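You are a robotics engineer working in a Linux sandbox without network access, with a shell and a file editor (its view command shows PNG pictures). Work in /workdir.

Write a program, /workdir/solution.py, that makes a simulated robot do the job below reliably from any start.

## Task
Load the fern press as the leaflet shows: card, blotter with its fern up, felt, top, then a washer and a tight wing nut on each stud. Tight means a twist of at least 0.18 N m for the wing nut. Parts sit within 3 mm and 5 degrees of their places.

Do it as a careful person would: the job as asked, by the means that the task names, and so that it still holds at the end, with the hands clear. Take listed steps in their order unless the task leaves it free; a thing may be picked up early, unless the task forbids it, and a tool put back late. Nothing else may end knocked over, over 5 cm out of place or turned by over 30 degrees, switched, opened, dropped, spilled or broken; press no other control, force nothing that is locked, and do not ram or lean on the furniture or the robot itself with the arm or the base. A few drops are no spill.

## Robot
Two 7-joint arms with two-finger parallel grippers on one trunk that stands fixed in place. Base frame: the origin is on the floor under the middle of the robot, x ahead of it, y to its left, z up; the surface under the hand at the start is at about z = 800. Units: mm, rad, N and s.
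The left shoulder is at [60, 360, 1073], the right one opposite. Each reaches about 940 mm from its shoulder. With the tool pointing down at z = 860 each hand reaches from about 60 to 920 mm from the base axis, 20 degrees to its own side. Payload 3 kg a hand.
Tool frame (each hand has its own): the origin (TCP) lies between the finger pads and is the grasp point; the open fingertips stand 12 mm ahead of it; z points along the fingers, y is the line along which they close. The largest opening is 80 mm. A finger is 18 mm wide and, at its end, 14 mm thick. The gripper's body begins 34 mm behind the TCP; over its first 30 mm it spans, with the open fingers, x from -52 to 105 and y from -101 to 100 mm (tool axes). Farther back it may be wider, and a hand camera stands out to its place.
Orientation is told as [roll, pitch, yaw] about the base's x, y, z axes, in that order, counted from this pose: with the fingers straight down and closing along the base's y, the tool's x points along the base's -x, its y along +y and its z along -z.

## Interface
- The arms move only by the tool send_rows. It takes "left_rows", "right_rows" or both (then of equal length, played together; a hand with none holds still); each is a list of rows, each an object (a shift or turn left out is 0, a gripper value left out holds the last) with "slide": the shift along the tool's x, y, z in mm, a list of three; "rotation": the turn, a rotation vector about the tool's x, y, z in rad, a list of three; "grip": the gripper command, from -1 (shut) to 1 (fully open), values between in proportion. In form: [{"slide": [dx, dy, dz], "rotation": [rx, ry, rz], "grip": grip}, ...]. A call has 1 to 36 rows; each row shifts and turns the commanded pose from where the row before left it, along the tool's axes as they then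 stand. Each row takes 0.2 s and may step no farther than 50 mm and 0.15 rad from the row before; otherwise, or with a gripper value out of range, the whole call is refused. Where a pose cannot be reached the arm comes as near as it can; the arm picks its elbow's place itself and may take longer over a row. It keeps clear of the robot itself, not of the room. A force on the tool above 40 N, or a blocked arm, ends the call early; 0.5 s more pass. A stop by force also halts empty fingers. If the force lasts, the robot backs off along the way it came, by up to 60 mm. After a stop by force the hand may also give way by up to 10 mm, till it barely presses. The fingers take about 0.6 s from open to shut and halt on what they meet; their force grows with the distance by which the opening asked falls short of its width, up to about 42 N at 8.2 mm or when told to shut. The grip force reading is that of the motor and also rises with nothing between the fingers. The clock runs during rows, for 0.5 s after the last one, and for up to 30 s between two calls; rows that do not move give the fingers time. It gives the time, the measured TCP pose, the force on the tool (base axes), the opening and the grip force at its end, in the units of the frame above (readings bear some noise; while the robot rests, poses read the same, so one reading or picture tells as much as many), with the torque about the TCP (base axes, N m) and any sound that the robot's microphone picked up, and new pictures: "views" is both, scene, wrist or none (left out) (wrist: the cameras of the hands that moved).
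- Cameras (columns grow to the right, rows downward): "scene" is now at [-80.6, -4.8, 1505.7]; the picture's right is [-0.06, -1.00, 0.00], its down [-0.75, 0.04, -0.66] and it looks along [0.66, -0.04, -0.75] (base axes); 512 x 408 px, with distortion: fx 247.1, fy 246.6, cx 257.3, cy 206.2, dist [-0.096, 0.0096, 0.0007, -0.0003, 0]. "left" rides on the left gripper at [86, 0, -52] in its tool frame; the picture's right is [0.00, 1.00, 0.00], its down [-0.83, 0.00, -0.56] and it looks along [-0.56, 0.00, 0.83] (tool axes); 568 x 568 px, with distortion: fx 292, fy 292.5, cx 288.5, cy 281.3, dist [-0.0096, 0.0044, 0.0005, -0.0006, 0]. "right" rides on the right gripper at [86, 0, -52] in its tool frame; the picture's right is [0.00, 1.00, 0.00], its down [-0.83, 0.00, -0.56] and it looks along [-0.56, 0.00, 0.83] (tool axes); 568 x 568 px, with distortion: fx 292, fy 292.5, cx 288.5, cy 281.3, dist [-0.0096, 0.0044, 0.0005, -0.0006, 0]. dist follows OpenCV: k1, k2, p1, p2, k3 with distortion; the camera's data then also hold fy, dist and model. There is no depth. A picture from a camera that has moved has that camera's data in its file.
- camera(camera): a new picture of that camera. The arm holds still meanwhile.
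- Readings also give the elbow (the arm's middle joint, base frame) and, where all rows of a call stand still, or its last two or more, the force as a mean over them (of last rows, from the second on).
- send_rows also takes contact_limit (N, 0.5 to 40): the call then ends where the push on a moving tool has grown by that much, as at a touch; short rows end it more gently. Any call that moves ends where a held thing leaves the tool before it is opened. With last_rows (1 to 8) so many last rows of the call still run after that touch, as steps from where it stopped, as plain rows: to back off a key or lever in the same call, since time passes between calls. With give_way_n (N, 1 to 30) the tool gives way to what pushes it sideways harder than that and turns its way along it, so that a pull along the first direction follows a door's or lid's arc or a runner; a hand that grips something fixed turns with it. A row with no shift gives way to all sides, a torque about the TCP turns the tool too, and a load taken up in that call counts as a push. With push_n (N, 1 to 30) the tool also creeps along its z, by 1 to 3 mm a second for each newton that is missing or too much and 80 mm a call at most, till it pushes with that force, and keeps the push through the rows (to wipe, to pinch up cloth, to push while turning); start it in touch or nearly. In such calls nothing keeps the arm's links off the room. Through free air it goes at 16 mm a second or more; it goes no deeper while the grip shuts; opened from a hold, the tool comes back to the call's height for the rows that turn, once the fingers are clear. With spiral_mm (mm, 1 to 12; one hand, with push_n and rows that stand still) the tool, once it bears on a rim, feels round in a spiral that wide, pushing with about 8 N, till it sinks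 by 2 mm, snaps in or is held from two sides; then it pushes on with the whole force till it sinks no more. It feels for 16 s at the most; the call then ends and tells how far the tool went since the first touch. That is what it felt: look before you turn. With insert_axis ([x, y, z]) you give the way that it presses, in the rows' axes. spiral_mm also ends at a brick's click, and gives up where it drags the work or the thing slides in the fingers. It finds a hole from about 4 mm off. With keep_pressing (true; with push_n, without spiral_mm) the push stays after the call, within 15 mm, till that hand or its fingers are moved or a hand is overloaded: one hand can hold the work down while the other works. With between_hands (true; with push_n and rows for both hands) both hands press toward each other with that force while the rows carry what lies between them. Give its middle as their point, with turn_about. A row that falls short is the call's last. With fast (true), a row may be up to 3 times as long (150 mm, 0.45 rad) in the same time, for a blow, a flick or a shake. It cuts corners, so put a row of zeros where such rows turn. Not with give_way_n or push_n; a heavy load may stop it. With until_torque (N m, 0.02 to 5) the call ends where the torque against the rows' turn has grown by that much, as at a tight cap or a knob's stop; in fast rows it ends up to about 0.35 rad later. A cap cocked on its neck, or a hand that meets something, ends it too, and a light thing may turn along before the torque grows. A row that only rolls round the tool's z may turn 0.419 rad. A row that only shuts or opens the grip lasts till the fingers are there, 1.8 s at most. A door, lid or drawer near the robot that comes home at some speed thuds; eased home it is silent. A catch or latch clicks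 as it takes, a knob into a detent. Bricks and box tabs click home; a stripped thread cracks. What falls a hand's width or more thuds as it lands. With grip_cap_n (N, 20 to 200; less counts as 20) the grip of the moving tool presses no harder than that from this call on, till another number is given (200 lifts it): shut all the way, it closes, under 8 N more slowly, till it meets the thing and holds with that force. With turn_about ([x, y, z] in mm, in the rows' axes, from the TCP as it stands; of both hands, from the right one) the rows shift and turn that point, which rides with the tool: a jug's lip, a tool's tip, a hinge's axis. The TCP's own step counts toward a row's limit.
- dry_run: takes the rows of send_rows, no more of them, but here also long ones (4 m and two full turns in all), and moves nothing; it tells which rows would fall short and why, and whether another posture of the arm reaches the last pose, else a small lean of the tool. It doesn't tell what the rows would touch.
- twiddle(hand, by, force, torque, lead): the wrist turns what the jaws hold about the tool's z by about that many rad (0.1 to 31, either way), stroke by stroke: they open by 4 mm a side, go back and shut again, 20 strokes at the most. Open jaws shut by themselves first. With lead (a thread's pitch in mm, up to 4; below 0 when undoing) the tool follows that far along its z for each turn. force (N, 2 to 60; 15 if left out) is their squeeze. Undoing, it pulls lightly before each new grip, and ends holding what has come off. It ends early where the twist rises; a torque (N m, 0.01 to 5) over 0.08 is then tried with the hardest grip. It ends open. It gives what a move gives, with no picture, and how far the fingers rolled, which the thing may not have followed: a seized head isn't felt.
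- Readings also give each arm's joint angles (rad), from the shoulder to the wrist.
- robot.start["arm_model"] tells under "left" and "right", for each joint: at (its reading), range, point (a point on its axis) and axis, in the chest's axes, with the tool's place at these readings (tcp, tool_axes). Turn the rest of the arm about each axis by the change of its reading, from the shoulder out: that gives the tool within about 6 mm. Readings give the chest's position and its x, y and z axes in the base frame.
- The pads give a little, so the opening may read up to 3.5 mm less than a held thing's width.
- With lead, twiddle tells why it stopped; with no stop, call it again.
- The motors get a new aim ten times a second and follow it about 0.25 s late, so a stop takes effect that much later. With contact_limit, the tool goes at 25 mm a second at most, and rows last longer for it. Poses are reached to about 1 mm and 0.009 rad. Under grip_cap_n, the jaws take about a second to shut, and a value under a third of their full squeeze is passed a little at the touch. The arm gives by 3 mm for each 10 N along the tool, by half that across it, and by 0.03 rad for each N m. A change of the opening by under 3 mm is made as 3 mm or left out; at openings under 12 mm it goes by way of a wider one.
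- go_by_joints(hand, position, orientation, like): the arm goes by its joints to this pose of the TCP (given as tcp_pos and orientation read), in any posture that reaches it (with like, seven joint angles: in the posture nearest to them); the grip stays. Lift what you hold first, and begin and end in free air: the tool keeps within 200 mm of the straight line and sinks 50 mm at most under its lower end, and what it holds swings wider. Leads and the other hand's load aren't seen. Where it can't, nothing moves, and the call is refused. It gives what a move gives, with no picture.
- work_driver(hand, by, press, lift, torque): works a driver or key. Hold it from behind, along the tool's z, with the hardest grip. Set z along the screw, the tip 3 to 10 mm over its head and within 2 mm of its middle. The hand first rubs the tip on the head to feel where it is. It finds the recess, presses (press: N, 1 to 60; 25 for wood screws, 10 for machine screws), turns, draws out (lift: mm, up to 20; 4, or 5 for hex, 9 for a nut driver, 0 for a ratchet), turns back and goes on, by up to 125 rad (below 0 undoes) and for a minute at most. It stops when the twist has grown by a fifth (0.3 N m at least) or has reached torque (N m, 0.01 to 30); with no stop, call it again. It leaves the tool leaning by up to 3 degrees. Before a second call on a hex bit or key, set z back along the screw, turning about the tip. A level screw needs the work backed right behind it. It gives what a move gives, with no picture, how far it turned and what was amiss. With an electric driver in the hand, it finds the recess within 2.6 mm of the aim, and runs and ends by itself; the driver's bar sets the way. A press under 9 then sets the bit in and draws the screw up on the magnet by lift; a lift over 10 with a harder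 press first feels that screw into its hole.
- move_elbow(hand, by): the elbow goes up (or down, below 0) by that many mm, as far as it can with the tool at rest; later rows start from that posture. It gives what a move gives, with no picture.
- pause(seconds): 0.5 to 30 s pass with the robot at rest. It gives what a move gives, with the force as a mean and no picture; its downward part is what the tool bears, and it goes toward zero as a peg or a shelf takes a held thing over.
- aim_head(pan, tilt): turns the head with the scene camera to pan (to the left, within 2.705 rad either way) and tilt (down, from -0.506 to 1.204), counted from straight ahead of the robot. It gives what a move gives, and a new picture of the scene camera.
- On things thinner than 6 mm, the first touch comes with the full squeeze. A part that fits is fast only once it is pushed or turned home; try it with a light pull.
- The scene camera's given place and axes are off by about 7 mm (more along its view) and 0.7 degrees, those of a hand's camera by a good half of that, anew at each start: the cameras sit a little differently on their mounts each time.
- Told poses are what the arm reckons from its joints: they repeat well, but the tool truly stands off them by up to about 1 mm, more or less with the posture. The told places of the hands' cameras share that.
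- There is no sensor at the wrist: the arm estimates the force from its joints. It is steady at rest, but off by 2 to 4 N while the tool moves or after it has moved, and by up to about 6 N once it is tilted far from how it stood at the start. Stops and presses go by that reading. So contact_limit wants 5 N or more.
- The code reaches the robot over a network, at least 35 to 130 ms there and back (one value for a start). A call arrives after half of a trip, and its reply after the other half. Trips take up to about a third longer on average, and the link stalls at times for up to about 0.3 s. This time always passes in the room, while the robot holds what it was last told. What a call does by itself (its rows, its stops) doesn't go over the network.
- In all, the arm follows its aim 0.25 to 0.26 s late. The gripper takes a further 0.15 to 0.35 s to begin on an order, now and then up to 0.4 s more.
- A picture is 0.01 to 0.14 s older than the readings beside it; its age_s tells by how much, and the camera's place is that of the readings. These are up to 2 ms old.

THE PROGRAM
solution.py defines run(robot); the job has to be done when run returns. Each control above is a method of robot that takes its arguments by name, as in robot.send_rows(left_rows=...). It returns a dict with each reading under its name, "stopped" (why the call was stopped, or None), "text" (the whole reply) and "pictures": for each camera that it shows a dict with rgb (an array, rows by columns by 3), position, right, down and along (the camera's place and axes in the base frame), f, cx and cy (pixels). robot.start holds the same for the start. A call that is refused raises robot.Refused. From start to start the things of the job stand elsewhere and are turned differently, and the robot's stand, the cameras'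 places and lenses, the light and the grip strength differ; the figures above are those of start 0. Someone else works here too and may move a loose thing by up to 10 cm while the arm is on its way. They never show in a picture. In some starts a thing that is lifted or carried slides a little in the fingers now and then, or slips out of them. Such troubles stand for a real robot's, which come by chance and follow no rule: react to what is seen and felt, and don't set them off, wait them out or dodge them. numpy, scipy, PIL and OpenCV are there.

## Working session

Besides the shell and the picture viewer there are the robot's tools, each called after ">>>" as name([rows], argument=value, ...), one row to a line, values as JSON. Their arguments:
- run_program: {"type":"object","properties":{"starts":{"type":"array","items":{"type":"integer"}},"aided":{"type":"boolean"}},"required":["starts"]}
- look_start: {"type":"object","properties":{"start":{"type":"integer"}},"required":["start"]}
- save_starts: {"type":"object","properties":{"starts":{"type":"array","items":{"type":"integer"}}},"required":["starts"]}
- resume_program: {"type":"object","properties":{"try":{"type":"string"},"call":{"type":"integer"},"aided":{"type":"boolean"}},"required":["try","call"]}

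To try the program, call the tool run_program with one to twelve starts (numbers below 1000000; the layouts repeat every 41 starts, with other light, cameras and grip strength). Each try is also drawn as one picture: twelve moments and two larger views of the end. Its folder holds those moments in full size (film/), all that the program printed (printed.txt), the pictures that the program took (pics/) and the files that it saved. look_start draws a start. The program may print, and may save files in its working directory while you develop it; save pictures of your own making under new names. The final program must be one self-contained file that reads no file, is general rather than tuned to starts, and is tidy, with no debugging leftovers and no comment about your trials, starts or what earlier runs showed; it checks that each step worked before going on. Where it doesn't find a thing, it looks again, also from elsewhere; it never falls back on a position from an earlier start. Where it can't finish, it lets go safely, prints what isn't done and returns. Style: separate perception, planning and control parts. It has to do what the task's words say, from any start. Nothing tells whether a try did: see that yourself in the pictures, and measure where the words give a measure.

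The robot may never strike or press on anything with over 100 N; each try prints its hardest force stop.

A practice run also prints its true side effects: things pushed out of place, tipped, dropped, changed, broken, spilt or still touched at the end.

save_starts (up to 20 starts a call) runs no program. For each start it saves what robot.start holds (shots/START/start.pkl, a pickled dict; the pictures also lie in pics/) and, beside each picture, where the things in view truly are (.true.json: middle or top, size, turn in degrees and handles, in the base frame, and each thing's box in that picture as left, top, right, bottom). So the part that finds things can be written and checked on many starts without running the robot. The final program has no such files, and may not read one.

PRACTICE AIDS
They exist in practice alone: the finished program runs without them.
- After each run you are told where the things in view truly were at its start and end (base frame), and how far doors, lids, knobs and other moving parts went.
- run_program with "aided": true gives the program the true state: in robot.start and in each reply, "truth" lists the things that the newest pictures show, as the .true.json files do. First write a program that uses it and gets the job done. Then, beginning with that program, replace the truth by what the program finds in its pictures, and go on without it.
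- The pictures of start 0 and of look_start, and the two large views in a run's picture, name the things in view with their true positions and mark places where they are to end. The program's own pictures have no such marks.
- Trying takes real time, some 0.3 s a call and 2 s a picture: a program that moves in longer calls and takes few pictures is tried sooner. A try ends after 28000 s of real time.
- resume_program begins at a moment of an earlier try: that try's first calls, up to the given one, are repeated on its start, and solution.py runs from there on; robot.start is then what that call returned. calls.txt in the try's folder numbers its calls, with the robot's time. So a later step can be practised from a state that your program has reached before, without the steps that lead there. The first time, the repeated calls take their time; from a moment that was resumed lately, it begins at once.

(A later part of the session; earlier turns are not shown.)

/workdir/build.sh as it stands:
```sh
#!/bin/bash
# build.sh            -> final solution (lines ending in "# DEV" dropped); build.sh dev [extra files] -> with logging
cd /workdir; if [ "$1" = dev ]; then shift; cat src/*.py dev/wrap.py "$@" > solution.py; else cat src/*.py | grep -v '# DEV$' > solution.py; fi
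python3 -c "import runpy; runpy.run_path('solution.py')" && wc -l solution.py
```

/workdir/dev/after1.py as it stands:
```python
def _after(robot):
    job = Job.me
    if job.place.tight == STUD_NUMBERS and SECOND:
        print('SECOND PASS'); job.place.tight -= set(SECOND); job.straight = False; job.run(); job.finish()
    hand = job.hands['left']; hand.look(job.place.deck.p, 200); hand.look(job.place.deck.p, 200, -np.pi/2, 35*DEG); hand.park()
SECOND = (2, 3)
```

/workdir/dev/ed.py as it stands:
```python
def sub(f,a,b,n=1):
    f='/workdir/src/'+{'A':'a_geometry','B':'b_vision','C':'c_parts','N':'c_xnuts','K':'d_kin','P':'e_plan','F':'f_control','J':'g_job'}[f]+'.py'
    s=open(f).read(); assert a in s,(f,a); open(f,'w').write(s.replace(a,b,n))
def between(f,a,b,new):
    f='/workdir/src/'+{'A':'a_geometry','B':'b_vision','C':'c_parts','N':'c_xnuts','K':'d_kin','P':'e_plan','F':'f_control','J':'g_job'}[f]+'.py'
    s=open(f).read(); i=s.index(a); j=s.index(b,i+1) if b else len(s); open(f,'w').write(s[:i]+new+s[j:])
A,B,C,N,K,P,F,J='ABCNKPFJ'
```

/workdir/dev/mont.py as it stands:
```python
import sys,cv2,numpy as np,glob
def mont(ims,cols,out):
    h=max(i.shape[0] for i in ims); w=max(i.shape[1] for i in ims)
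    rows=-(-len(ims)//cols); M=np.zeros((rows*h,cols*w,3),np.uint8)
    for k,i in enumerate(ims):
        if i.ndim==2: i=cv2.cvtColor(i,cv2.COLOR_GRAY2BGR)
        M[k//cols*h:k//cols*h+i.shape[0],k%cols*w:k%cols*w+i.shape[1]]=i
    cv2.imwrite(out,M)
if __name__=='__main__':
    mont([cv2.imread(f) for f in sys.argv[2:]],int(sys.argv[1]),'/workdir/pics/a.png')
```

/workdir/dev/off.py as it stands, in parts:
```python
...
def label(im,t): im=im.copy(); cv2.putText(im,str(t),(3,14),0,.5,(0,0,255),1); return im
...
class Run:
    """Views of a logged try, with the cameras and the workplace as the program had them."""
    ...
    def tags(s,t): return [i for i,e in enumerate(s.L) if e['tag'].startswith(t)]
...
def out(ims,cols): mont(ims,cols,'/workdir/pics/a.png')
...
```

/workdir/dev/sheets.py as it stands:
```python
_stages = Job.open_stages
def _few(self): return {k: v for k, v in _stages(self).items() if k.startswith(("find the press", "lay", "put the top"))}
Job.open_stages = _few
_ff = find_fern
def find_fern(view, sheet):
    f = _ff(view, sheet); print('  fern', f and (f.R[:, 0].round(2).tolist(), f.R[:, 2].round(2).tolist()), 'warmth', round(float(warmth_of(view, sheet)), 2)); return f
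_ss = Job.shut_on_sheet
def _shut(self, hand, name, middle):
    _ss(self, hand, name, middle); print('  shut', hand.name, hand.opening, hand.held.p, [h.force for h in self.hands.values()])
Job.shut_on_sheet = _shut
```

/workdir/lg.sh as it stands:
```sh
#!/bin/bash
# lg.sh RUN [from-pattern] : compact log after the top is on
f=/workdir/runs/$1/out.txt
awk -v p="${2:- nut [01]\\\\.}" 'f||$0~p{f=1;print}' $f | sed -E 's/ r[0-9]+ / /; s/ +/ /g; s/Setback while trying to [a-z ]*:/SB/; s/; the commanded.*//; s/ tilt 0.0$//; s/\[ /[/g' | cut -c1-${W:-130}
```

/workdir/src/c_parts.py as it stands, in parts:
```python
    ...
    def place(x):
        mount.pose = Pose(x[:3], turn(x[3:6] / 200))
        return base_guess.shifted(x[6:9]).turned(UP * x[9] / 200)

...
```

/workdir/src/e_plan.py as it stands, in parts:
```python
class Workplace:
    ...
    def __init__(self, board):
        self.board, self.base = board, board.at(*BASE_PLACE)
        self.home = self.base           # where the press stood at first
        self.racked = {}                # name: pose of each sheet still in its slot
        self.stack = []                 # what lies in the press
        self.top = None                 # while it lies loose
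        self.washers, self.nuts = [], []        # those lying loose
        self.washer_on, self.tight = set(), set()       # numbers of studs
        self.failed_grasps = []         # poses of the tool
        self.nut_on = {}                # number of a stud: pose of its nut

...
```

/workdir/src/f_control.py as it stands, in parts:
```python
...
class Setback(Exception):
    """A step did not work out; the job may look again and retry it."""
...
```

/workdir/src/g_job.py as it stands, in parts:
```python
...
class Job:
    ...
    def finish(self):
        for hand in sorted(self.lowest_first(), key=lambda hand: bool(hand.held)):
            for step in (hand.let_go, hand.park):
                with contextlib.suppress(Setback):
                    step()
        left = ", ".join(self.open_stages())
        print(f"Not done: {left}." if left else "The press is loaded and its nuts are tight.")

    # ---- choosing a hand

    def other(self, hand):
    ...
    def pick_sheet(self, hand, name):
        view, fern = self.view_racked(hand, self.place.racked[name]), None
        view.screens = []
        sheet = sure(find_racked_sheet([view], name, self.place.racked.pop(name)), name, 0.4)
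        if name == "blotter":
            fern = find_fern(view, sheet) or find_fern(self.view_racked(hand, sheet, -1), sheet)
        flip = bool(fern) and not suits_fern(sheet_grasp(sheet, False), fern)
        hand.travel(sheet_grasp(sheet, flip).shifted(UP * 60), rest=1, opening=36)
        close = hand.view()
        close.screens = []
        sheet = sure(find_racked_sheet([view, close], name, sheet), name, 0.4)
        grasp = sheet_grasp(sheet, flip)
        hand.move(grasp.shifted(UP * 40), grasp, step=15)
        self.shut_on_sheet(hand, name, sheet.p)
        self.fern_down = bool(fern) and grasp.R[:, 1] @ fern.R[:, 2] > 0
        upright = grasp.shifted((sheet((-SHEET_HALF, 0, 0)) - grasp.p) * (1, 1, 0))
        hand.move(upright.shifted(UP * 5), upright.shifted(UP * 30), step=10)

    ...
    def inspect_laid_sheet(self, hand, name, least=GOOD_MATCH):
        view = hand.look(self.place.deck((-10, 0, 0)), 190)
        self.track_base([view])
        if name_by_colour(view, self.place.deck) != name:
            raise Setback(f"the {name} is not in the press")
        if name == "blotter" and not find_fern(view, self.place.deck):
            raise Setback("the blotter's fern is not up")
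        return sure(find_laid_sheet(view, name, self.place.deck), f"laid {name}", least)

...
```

>>> run_program(starts=[1233,1226,1234,1230,1231,1235])

```text
start 1233: the program ran to its end; ended at 286 s after 139 calls; force stops 0; side effects: none; picture: runs/037_start1233/film.png
truly, at the start (base frame, mm): brown backing card middle [545.0, -215.0, 879.0], turned -90.0 degrees; fern blotter middle [435.0, -215.0, 879.0], turned -90.0 degrees; blue felt pad middle [490.0, -215.0, 879.0], turned -90.0 degrees; press top middle [480.0, 215.0, 839.0], turned -90.0 degrees; washer middle [330.0, 75.0, 818.0], turned -90.0 degrees; washer middle [330.0, 25.0, 818.0], turned -90.0 degrees; washer middle [330.0, -25.0, 818.0], turned -90.0 degrees; washer middle [330.0, -75.0, 818.0], turned -90.0 degrees; wing nut middle [330.0, 260.0, 818.0], turned -120.0 degrees; wing nut middle [273.0, 137.0, 810.0], turned -19.0 degrees; wing nut middle [294.0, -164.0, 816.0], turned -56.0 degrees; wing nut middle [369.0, -217.0, 816.0], turned 166.0 degrees; fern press leaflet middle [711.0, 202.0, 933.0], turned -89.0 degrees; press base middle [475.0, 0.0, 838.0], turned -90.0 degrees; fern press board middle [430.0, 0.0, 814.0], turned -90.0 degrees; paint dish middle [850.0, -200.0, 811.0], turned 90.0 degrees
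truly, at the end (base frame, mm): brown backing card middle [476.0, 0.0, 828.0], turned 90.0 degrees; fern blotter middle [475.0, 0.0, 832.0], turned -90.0 degrees; blue felt pad middle [490.0, -215.0, 879.0], turned -90.0 degrees; press top middle [480.0, 215.0, 839.0], turned -90.0 degrees; washer middle [330.0, 75.0, 818.0], turned -90.0 degrees; washer middle [330.0, 25.0, 818.0], turned -90.0 degrees; washer middle [330.0, -25.0, 818.0], turned -90.0 degrees; washer middle [330.0, -75.0, 818.0], turned -90.0 degrees; wing nut middle [330.0, 260.0, 818.0], turned -120.0 degrees; wing nut middle [273.0, 137.0, 810.0], turned -19.0 degrees; wing nut middle [294.0, -164.0, 816.0], turned -56.0 degrees; wing nut middle [369.0, -217.0, 816.0], turned 166.0 degrees; unstapled canvas middle [370.0, 800.0, 810.0], turned 90.0 degrees; tube tray middle [310.0, -800.0, 815.0], turned 90.0 degrees; staple gun lever middle [575.0, 827.0, 937.0], turned to -0.0 degrees (shut 0.0, open 22.0); rinsing jar middle [570.0, -620.0, 850.0], turned 90.0 degrees
truly, parts that move: staple gun lever turns from 0 (shut) to 22 (open) degrees: -0 at the start, -0 to -0 on the way, -0 at the end

start 1226: the program ran to its end; ended at 286 s after 139 calls; force stops 0; side effects: none; picture: runs/037_start1226/film.png
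truly, at the start (base frame, mm): brown backing card middle [545.0, -365.0, 879.0], turned -90.0 degrees; fern blotter middle [435.0, -365.0, 879.0], turned -90.0 degrees; blue felt pad middle [490.0, -365.0, 879.0], turned -90.0 degrees; press top middle [480.0, 65.0, 839.0], turned -90.0 degrees; washer middle [330.0, -75.0, 818.0], turned -90.0 degrees; washer middle [330.0, -125.0, 818.0], turned -90.0 degrees; washer middle [330.0, -175.0, 818.0], turned -90.0 degrees; washer middle [330.0, -225.0, 818.0], turned -90.0 degrees; wing nut middle [318.0, -27.0, 816.0], turned 116.0 degrees; wing nut middle [272.0, -202.0, 807.0], turned 100.0 degrees; wing nut middle [301.0, -298.0, 816.0], turned -60.0 degrees; wing nut middle [400.0, -336.0, 816.0], turned -122.0 degrees; press base middle [475.0, -150.0, 838.0], turned -90.0 degrees; fern press board middle [430.0, -150.0, 814.0], turned -90.0 degrees
truly, at the end (base frame, mm): brown backing card middle [475.0, -150.0, 828.0], turned 90.0 degrees; fern blotter middle [475.0, -150.0, 832.0], turned -90.0 degrees; blue felt pad middle [490.0, -365.0, 879.0], turned -90.0 degrees; press top middle [480.0, 65.0, 839.0], turned -90.0 degrees; washer middle [330.0, -75.0, 818.0], turned -90.0 degrees; washer middle [330.0, -125.0, 818.0], turned -90.0 degrees; washer middle [330.0, -175.0, 818.0], turned -90.0 degrees; washer middle [330.0, -225.0, 818.0], turned -90.0 degrees; wing nut middle [318.0, -27.0, 816.0], turned 116.0 degrees; wing nut middle [272.0, -202.0, 807.0], turned 100.0 degrees; wing nut middle [301.0, -298.0, 816.0], turned -60.0 degrees; wing nut middle [400.0, -336.0, 816.0], turned -122.0 degrees; staple gun lever middle [575.0, 678.0, 937.0], turned to -0.0 degrees (shut 0.0, open 22.0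); unstapled canvas middle [370.0, 650.0, 810.0], turned 90.0 degrees; staple gun middle [590.0, 680.0, 852.0], turned -170.0 degrees; rinsing jar middle [570.0, -770.0, 850.0], turned 90.0 degrees
truly, parts that move: staple gun lever turns from 0 (shut) to 22 (open) degrees: -0 at the start, -0 to -0 on the way, -0 at the end

start 1234: the program ran to its end; ended at 256 s after 129 calls; force stops 0; side effects: none; picture: runs/037_start1234/film.png
truly, at the start (base frame, mm): brown backing card middle [745.0, -215.0, 879.0], turned -90.0 degrees; fern blotter middle [635.0, -215.0, 879.0], turned -90.0 degrees; blue felt pad middle [690.0, -215.0, 879.0], turned -90.0 degrees; press top middle [680.0, 215.0, 839.0], turned -90.0 degrees; washer middle [530.0, 75.0, 818.0], turned -90.0 degrees; washer middle [530.0, 25.0, 818.0], turned -90.0 degrees; washer middle [530.0, -25.0, 818.0], turned -90.0 degrees; washer middle [530.0, -75.0, 818.0], turned -90.0 degrees; wing nut middle [543.0, 116.0, 816.0], turned -101.0 degrees; wing nut middle [486.0, -89.0, 816.0], turned 22.0 degrees; wing nut middle [507.0, -137.0, 816.0], turned 57.0 degrees; wing nut middle [564.0, -224.0, 816.0], turned 106.0 degrees; fern press board middle [630.0, 0.0, 814.0], turned -90.0 degrees; press base middle [675.0, 0.0, 838.0], turned -90.0 degrees; fern press leaflet middle [925.0, 201.0, 933.0], turned -90.0 degrees
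truly, at the end (base frame, mm): brown backing card middle [675.0, 0.0, 828.0], turned 90.0 degrees; fern blotter middle [675.0, 0.0, 832.0], turned -90.0 degrees; blue felt pad middle [690.0, -215.0, 879.0], turned -90.0 degrees; press top middle [680.0, 215.0, 839.0], turned -90.0 degrees; washer middle [530.0, 75.0, 818.0], turned -90.0 degrees; washer middle [530.0, 25.0, 818.0], turned -90.0 degrees; washer middle [530.0, -25.0, 818.0], turned -90.0 degrees; washer middle [530.0, -75.0, 818.0], turned -90.0 degrees; wing nut middle [543.0, 116.0, 816.0], turned -101.0 degrees; wing nut middle [486.0, -89.0, 816.0], turned 22.0 degrees; wing nut middle [507.0, -137.0, 816.0], turned 57.0 degrees; wing nut middle [564.0, -224.0, 816.0], turned 106.0 degrees; tube tray middle [510.0, -800.0, 815.0], turned 90.0 degrees; unstapled canvas middle [570.0, 800.0, 810.0], turned 90.0 degrees

start 1230: the program ran to its end; ended at 188 s after 89 calls; force stops 0; side effects: none; picture: runs/037_start1230/film.png
truly, at the start (base frame, mm): brown backing card middle [645.0, -215.0, 879.0], turned -90.0 degrees; fern blotter middle [535.0, -215.0, 879.0], turned -90.0 degrees; blue felt pad middle [590.0, -215.0, 879.0], turned -90.0 degrees; press top middle [580.0, 215.0, 839.0], turned -90.0 degrees; washer middle [430.0, 75.0, 818.0], turned -90.0 degrees; washer middle [430.0, 25.0, 818.0], turned -90.0 degrees; washer middle [430.0, -25.0, 818.0], turned -90.0 degrees; washer middle [430.0, -75.0, 818.0], turned -90.0 degrees; wing nut middle [371.0, 114.0, 807.0], turned 5.0 degrees; wing nut middle [430.0, 170.0, 818.0], turned -100.0 degrees; wing nut middle [498.0, -213.0, 816.0], turned -114.0 degrees; fern press leaflet middle [840.0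, 204.0, 933.0], turned -89.0 degrees; press base middle [575.0, 0.0, 838.0], turned -90.0 degrees; fern press board middle [530.0, 0.0, 814.0], turned -90.0 degrees
truly, at the end (base frame, mm): brown backing card middle [573.0, -1.0, 828.0], turned 90.0 degrees; fern blotter middle [611.0, 107.0, 856.0], turned -48.0 degrees; blue felt pad middle [590.0, -215.0, 879.0], turned -90.0 degrees; press top middle [581.0, 217.0, 839.0], turned -91.0 degrees; washer middle [430.0, 75.0, 818.0], turned -90.0 degrees; washer middle [430.0, 25.0, 818.0], turned -90.0 degrees; washer middle [430.0, -25.0, 818.0], turned -90.0 degrees; washer middle [430.0, -75.0, 818.0], turned -90.0 degrees; wing nut middle [371.0, 114.0, 807.0], turned 5.0 degrees; wing nut middle [430.0, 170.0, 818.0], turned -100.0 degrees; wing nut middle [679.0, -241.0, 816.0], turned 56.0 degrees; wing nut middle [498.0, -213.0, 816.0], turned -114.0 degrees; tube tray middle [410.0, -800.0, 815.0], turned 90.0 degrees; unstapled canvas middle [470.0, 800.0, 810.0], turned 90.0 degrees; rinsing jar middle [670.0, -620.0, 850.0], turned 90.0 degrees
truly, parts that move: staple gun lever turns from 0 (shut) to 22 (open) degrees: -0 at the start, -0 to -0 on the way, -0 at the end

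start 1231: the program ran to its end; ended at 225 s after 100 calls; force stops 0; side effects: none; picture: runs/037_start1231/film.png
truly, at the start (base frame, mm): brown backing card middle [695.0, -215.0, 879.0], turned -90.0 degrees; fern blotter middle [585.0, -215.0, 879.0], turned -90.0 degrees; blue felt pad middle [640.0, -215.0, 879.0], turned -90.0 degrees; press top middle [630.0, 215.0, 839.0], turned -90.0 degrees; washer middle [480.0, 75.0, 818.0], turned -90.0 degrees; washer middle [480.0, 25.0, 818.0], turned -90.0 degrees; washer middle [480.0, -25.0, 818.0], turned -90.0 degrees; washer middle [480.0, -75.0, 818.0], turned -90.0 degrees; wing nut middle [480.0, 260.0, 818.0], turned -120.0 degrees; wing nut middle [434.0, 114.0, 816.0], turned -172.0 degrees; wing nut middle [437.0, -159.0, 816.0], turned -24.0 degrees; wing nut middle [539.0, -156.0, 816.0], turned -47.0 degrees; fern press board middle [580.0, 0.0, 814.0], turned -90.0 degrees; press base middle [625.0, 0.0, 838.0], turned -90.0 degrees; fern press leaflet middle [904.0, 202.0, 933.0], turned -89.0 degrees
truly, at the end (base frame, mm): brown backing card middle [623.0, 0.0, 828.0], turned 90.0 degrees; fern blotter middle [606.0, -26.0, 854.0], turned 82.0 degrees; blue felt pad middle [640.0, -215.0, 879.0], turned -90.0 degrees; press top middle [630.0, 215.0, 839.0], turned -90.0 degrees; washer middle [480.0, 75.0, 818.0], turned -90.0 degrees; washer middle [480.0, 25.0, 818.0], turned -90.0 degrees; washer middle [480.0, -25.0, 818.0], turned -90.0 degrees; washer middle [480.0, -75.0, 818.0], turned -90.0 degrees; wing nut middle [480.0, 260.0, 818.0], turned -120.0 degrees; wing nut middle [434.0, 114.0, 816.0], turned -172.0 degrees; wing nut middle [437.0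, -159.0, 816.0], turned -24.0 degrees; wing nut middle [539.0, -156.0, 816.0], turned -47.0 degrees; tube tray middle [460.0, -800.0, 815.0], turned 90.0 degrees; unstapled canvas middle [520.0, 800.0, 810.0], turned 90.0 degrees

start 1235: the program ran to its end; ended at 231 s after 112 calls; force stops 0; side effects: none; picture: runs/037_start1235/film.png
truly, at the start (base frame, mm): brown backing card middle [595.0, -215.0, 879.0], turned -90.0 degrees; fern blotter middle [485.0, -215.0, 879.0], turned -90.0 degrees; blue felt pad middle [540.0, -215.0, 879.0], turned -90.0 degrees; press top middle [530.0, 215.0, 839.0], turned -90.0 degrees; washer middle [380.0, 75.0, 818.0], turned -90.0 degrees; washer middle [380.0, 25.0, 818.0], turned -90.0 degrees; wing nut middle [420.0, 125.0, 816.0], turned 173.0 degrees; wing nut middle [350.0, 118.0, 816.0], turned -68.0 degrees; wing nut middle [377.0, -142.0, 816.0], turned -95.0 degrees; wing nut middle [440.0, -161.0, 816.0], turned 39.0 degrees; press base middle [525.0, 0.0, 838.0], turned -90.0 degrees; fern press board middle [480.0, 0.0, 814.0], turned -90.0 degrees; fern press leaflet middle [803.0, 193.0, 933.0], turned -88.0 degrees; dish of linseed oil middle [890.0, -80.0, 811.0], turned 90.0 degrees; paint dish middle [900.0, -200.0, 811.0], turned 90.0 degrees
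truly, at the end (base frame, mm): brown backing card middle [525.0, -1.0, 828.0], turned 90.0 degrees; fern blotter middle [452.0, 109.0, 852.0], turned -106.0 degrees; blue felt pad middle [540.0, -215.0, 879.0], turned -90.0 degrees; press top middle [530.0, 215.0, 839.0], turned -90.0 degrees; washer middle [379.0, 75.0, 818.0], turned -89.0 degrees; washer middle [380.0, 25.0, 818.0], turned -90.0 degrees; washer middle [380.0, -25.0, 818.0], turned -90.0 degrees; washer middle [380.0, -75.0, 818.0], turned -90.0 degrees; wing nut middle [350.0, 118.0, 816.0], turned -68.0 degrees; wing nut middle [377.0, -142.0, 816.0], turned -95.0 degrees; wing nut middle [440.0, -161.0, 816.0], turned 39.0 degrees; tube tray middle [360.0, -800.0, 815.0], turned 90.0 degrees; unstapled canvas middle [420.0, 800.0, 810.0], turned 90.0 degrees; staple gun lever middle [625.0, 828.0, 937.0], turned to -0.0 degrees (shut 0.0, open 22.0); rinsing jar middle [620.0, -620.0, 850.0], turned 90.0 degrees
truly, parts that move: staple gun lever turns from 0 (shut) to 22 (open) degrees: -0 at the start, -0 to -0 on the way, -0 at the end
```

```bash
cd /workdir; for s in 1230 1231 1235; do echo == $s; W=150 ./lg.sh 037_start$s INJECTED | head -22; done; for s in 1233 1226 1234; do grep -hE "Setback|!!" runs/037_start$s/out.txt | cut -c1-150; grep -h "  fern" runs/037_start$s/out.txt | tail -1; done; cat > dev/h5.py <<'EOF'
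from off import *
ims=[]
for n in sys.argv[1:]:
    r=Run(n); ks=r.tags('find_strayed')[-2:]
    ims+=[label(cv2.resize(r[k].e['pic']['rgb'][...,::-1],(400,400)),f'{n[-4:]}:{k}') for k in ks]
out(ims[::2]+ims[1::2],3)
EOF
python3 dev/h5.py 037_start123{0,1,5}
```

```text
== 1230
124s #65 SB INJECTED R
133s #68 [19] press base 0.72 [575.3 -0.6 809.6] yaw -0.0
134s #70 [20] press base 0.70 [575.5 -0.6 809.8] yaw -0.0
141s #76 [23] strayed 0.61 [46. 6.7 5.6] tilt 175
153s #82 [26] strayed 0.87 [34. 99.2 87.2] tilt 90
153s #82 fern None warmth 0.06
176s #84 Not done: lay the blotter, lay the felt, put the top on.
Traceback (most recent call last):
 File "solution.py", line 2363, in run
 job.run()
 ~~~~~~~^^
 File "solution.py", line 1730, in run
 step()
 ~~~~^^
 File "solution.py", line 1867, in load_sheet
 self.retrieve_sheet(hand, name)
 ~~~~~~~~~~~~~~~~~~~^^^^^^^^^^^^
 File "solution.py", line 1961, in retrieve_sheet
 print("scoop", opening, flips, "tool in sheet", sheet.local(poses[1].p), f"slope {np.arcsin(-poses[1].R[2,2])/DEG:.0f}") # DEV
 ^^^^^
NameError: name 'flips' is not defined
188s #89 END real 246 cpu 38 pictures 29
== 1231
143s #73 SB INJECTED M
151s #76 [20] press base 0.70 [624.9 -0.1 810.5] yaw 0.0
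163s #81 [21] press base 0.65 [624.9 0.4 810.1] yaw 0.0
163s #81 fern ([-0.05, 1.0, -0.0], [0.0, 0.0, 1.0]) warmth 0.01
163s #81 [21] laid blotter 0.57 [619.1 -0.4 832. ] yaw -0.2
171s #87 [24] strayed 0.91 [26.1 -25.1 45.4] tilt 164
184s #93 [27] strayed 0.92 [25.9 -25.1 45.4] tilt 164
184s #93 fern ([0.03, 0.98, -0.17], [0.22, 0.16, 0.96]) warmth 0.01
206s #94 Not done: lay the blotter, lay the felt, put the top on.
Traceback (most recent call last):
 File "solution.py", line 2363, in run
 job.run()
 ~~~~~~~^^
 File "solution.py", line 1730, in run
 step()
 ~~~~^^
 File "solution.py", line 1867, in load_sheet
 self.retrieve_sheet(hand, name)
 ~~~~~~~~~~~~~~~~~~~^^^^^^^^^^^^
 File "solution.py", line 1961, in retrieve_sheet
 print("scoop", opening, flips, "tool in sheet", sheet.local(poses[1].p), f"slope {np.arcsin(-poses[1].R[2,2])/DEG:.0f}") # DEV
 ^^^^^
== 1235
153s #84 SB INJECTED L
161s #87 [21] press base 0.66 [524.2 0.3 809.9] yaw -0.1
171s #91 [22] press base 0.63 [524.4 0.8 809.9] yaw 0.0
178s #97 [25] strayed 0.58 [49.5 5.3 9.4] tilt 175
190s #103 [28] strayed 0.85 [-27.7 109. 43.3] tilt 145
190s #103 fern ([-0.2, -0.98, 0.07], [-0.55, 0.17, 0.82]) warmth -0.07
214s #106 Not done: lay the blotter, lay the felt, put the top on.
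Traceback (most recent call last):
 File "solution.py", line 2363, in run
 job.run()
 ~~~~~~~^^
 File "solution.py", line 1730, in run
 step()
 ~~~~^^
 File "solution.py", line 1867, in load_sheet
 self.retrieve_sheet(hand, name)
 ~~~~~~~~~~~~~~~~~~~^^^^^^^^^^^^
 File "solution.py", line 1961, in retrieve_sheet
 print("scoop", opening, flips, "tool in sheet", sheet.local(poses[1].p), f"slope {np.arcsin(-poses[1].R[2,2])/DEG:.0f}") # DEV
 ^^^^^
NameError: name 'flips' is not defined
231s #112 END real 290 cpu 38 pictures 31
141s r182 #75 Setback while trying to lay the blotter: INJECTED A
188s r260 #92 Setback while trying to lay the blotter: INJECTED A
261s r372 #131   fern ([0.11, -0.99, -0.0], [0.0, 0.0, 1.0]) warmth -0.0
140s r178 #73 Setback while trying to lay the blotter: INJECTED A
183s r253 #90 Setback while trying to lay the blotter: INJECTED A
260s r369 #131   fern ([0.1, -0.99, 0.0], [0.0, 0.0, 1.0]) warmth -0.01
126s r167 #65 Setback while trying to lay the blotter: the fern is on the underside
231s r322 #121   fern ([0.12, -0.99, -0.0], [0.0, 0.0, 1.0]) warmth -0.08
```

View /workdir/pics/a.png

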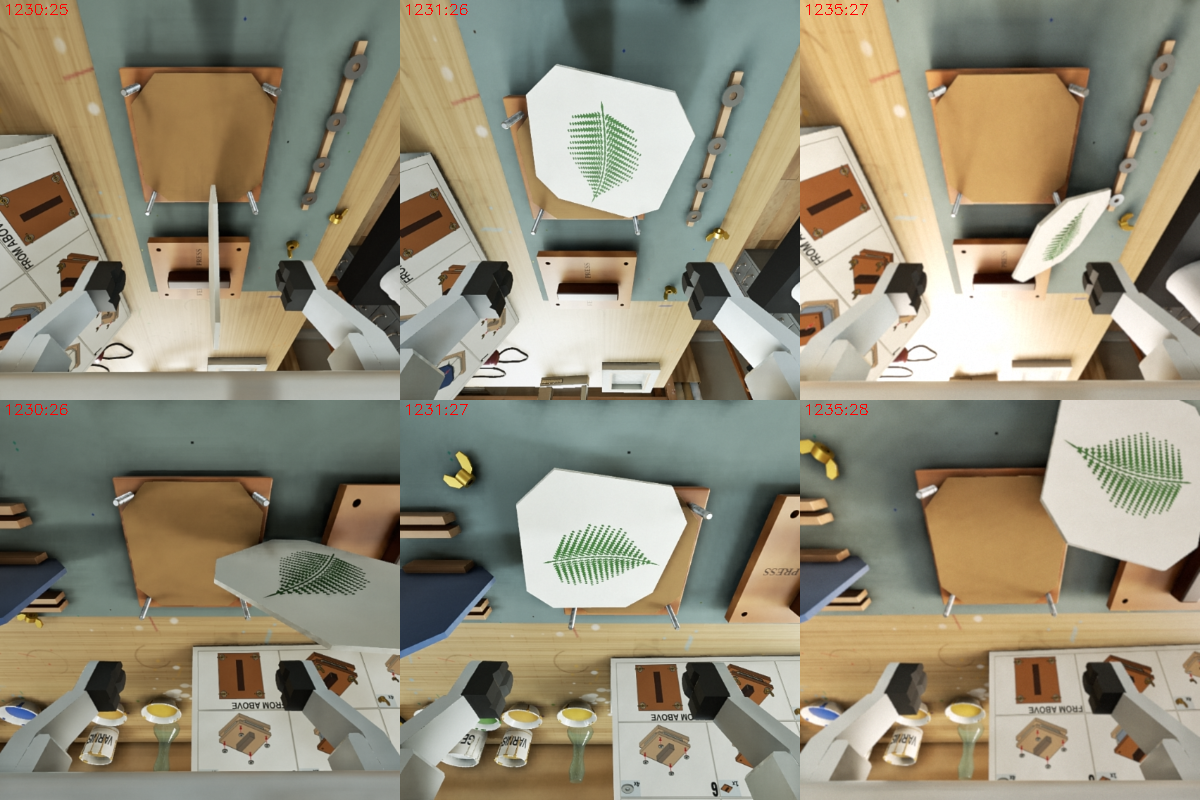

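```bash
cd /workdir && cat > dev/h6.py <<'EOF'
from ed import *
sub(J, 'opening, flips, "tool', 'opening, "tool')
sub(J, '''        if name == "blotter" and not find_fern(view, self.place.deck):
            raise Setback("the blotter's fern is not up")
''', '''        if name == "blotter":
            self.place.fern = find_fern(view, self.place.deck)
            if not self.place.fern:
                raise Setback("the blotter's fern is not up")
''')
sub(J, '''else "The press is loaded and its nuts are tight.")
''', '''else "The press is loaded and its nuts are tight.")
        if self.place.fern and self.place.fern.R[:, 0] @ self.place.base.R[:, 1] > -0.7:
            print("Not done: the fern's tip does not point to the right, as it does in the leaflet.")
''')
sub(P, '''        self.top = None                 # while''', '''        self.fern = None                # as it was seen there
        self.top = None                 # while''')
EOF
python3 dev/h6.py && ./build.sh dev dev/after1.py dev/sheets.py dev/faults.py
```

```text
2465 solution.py
```

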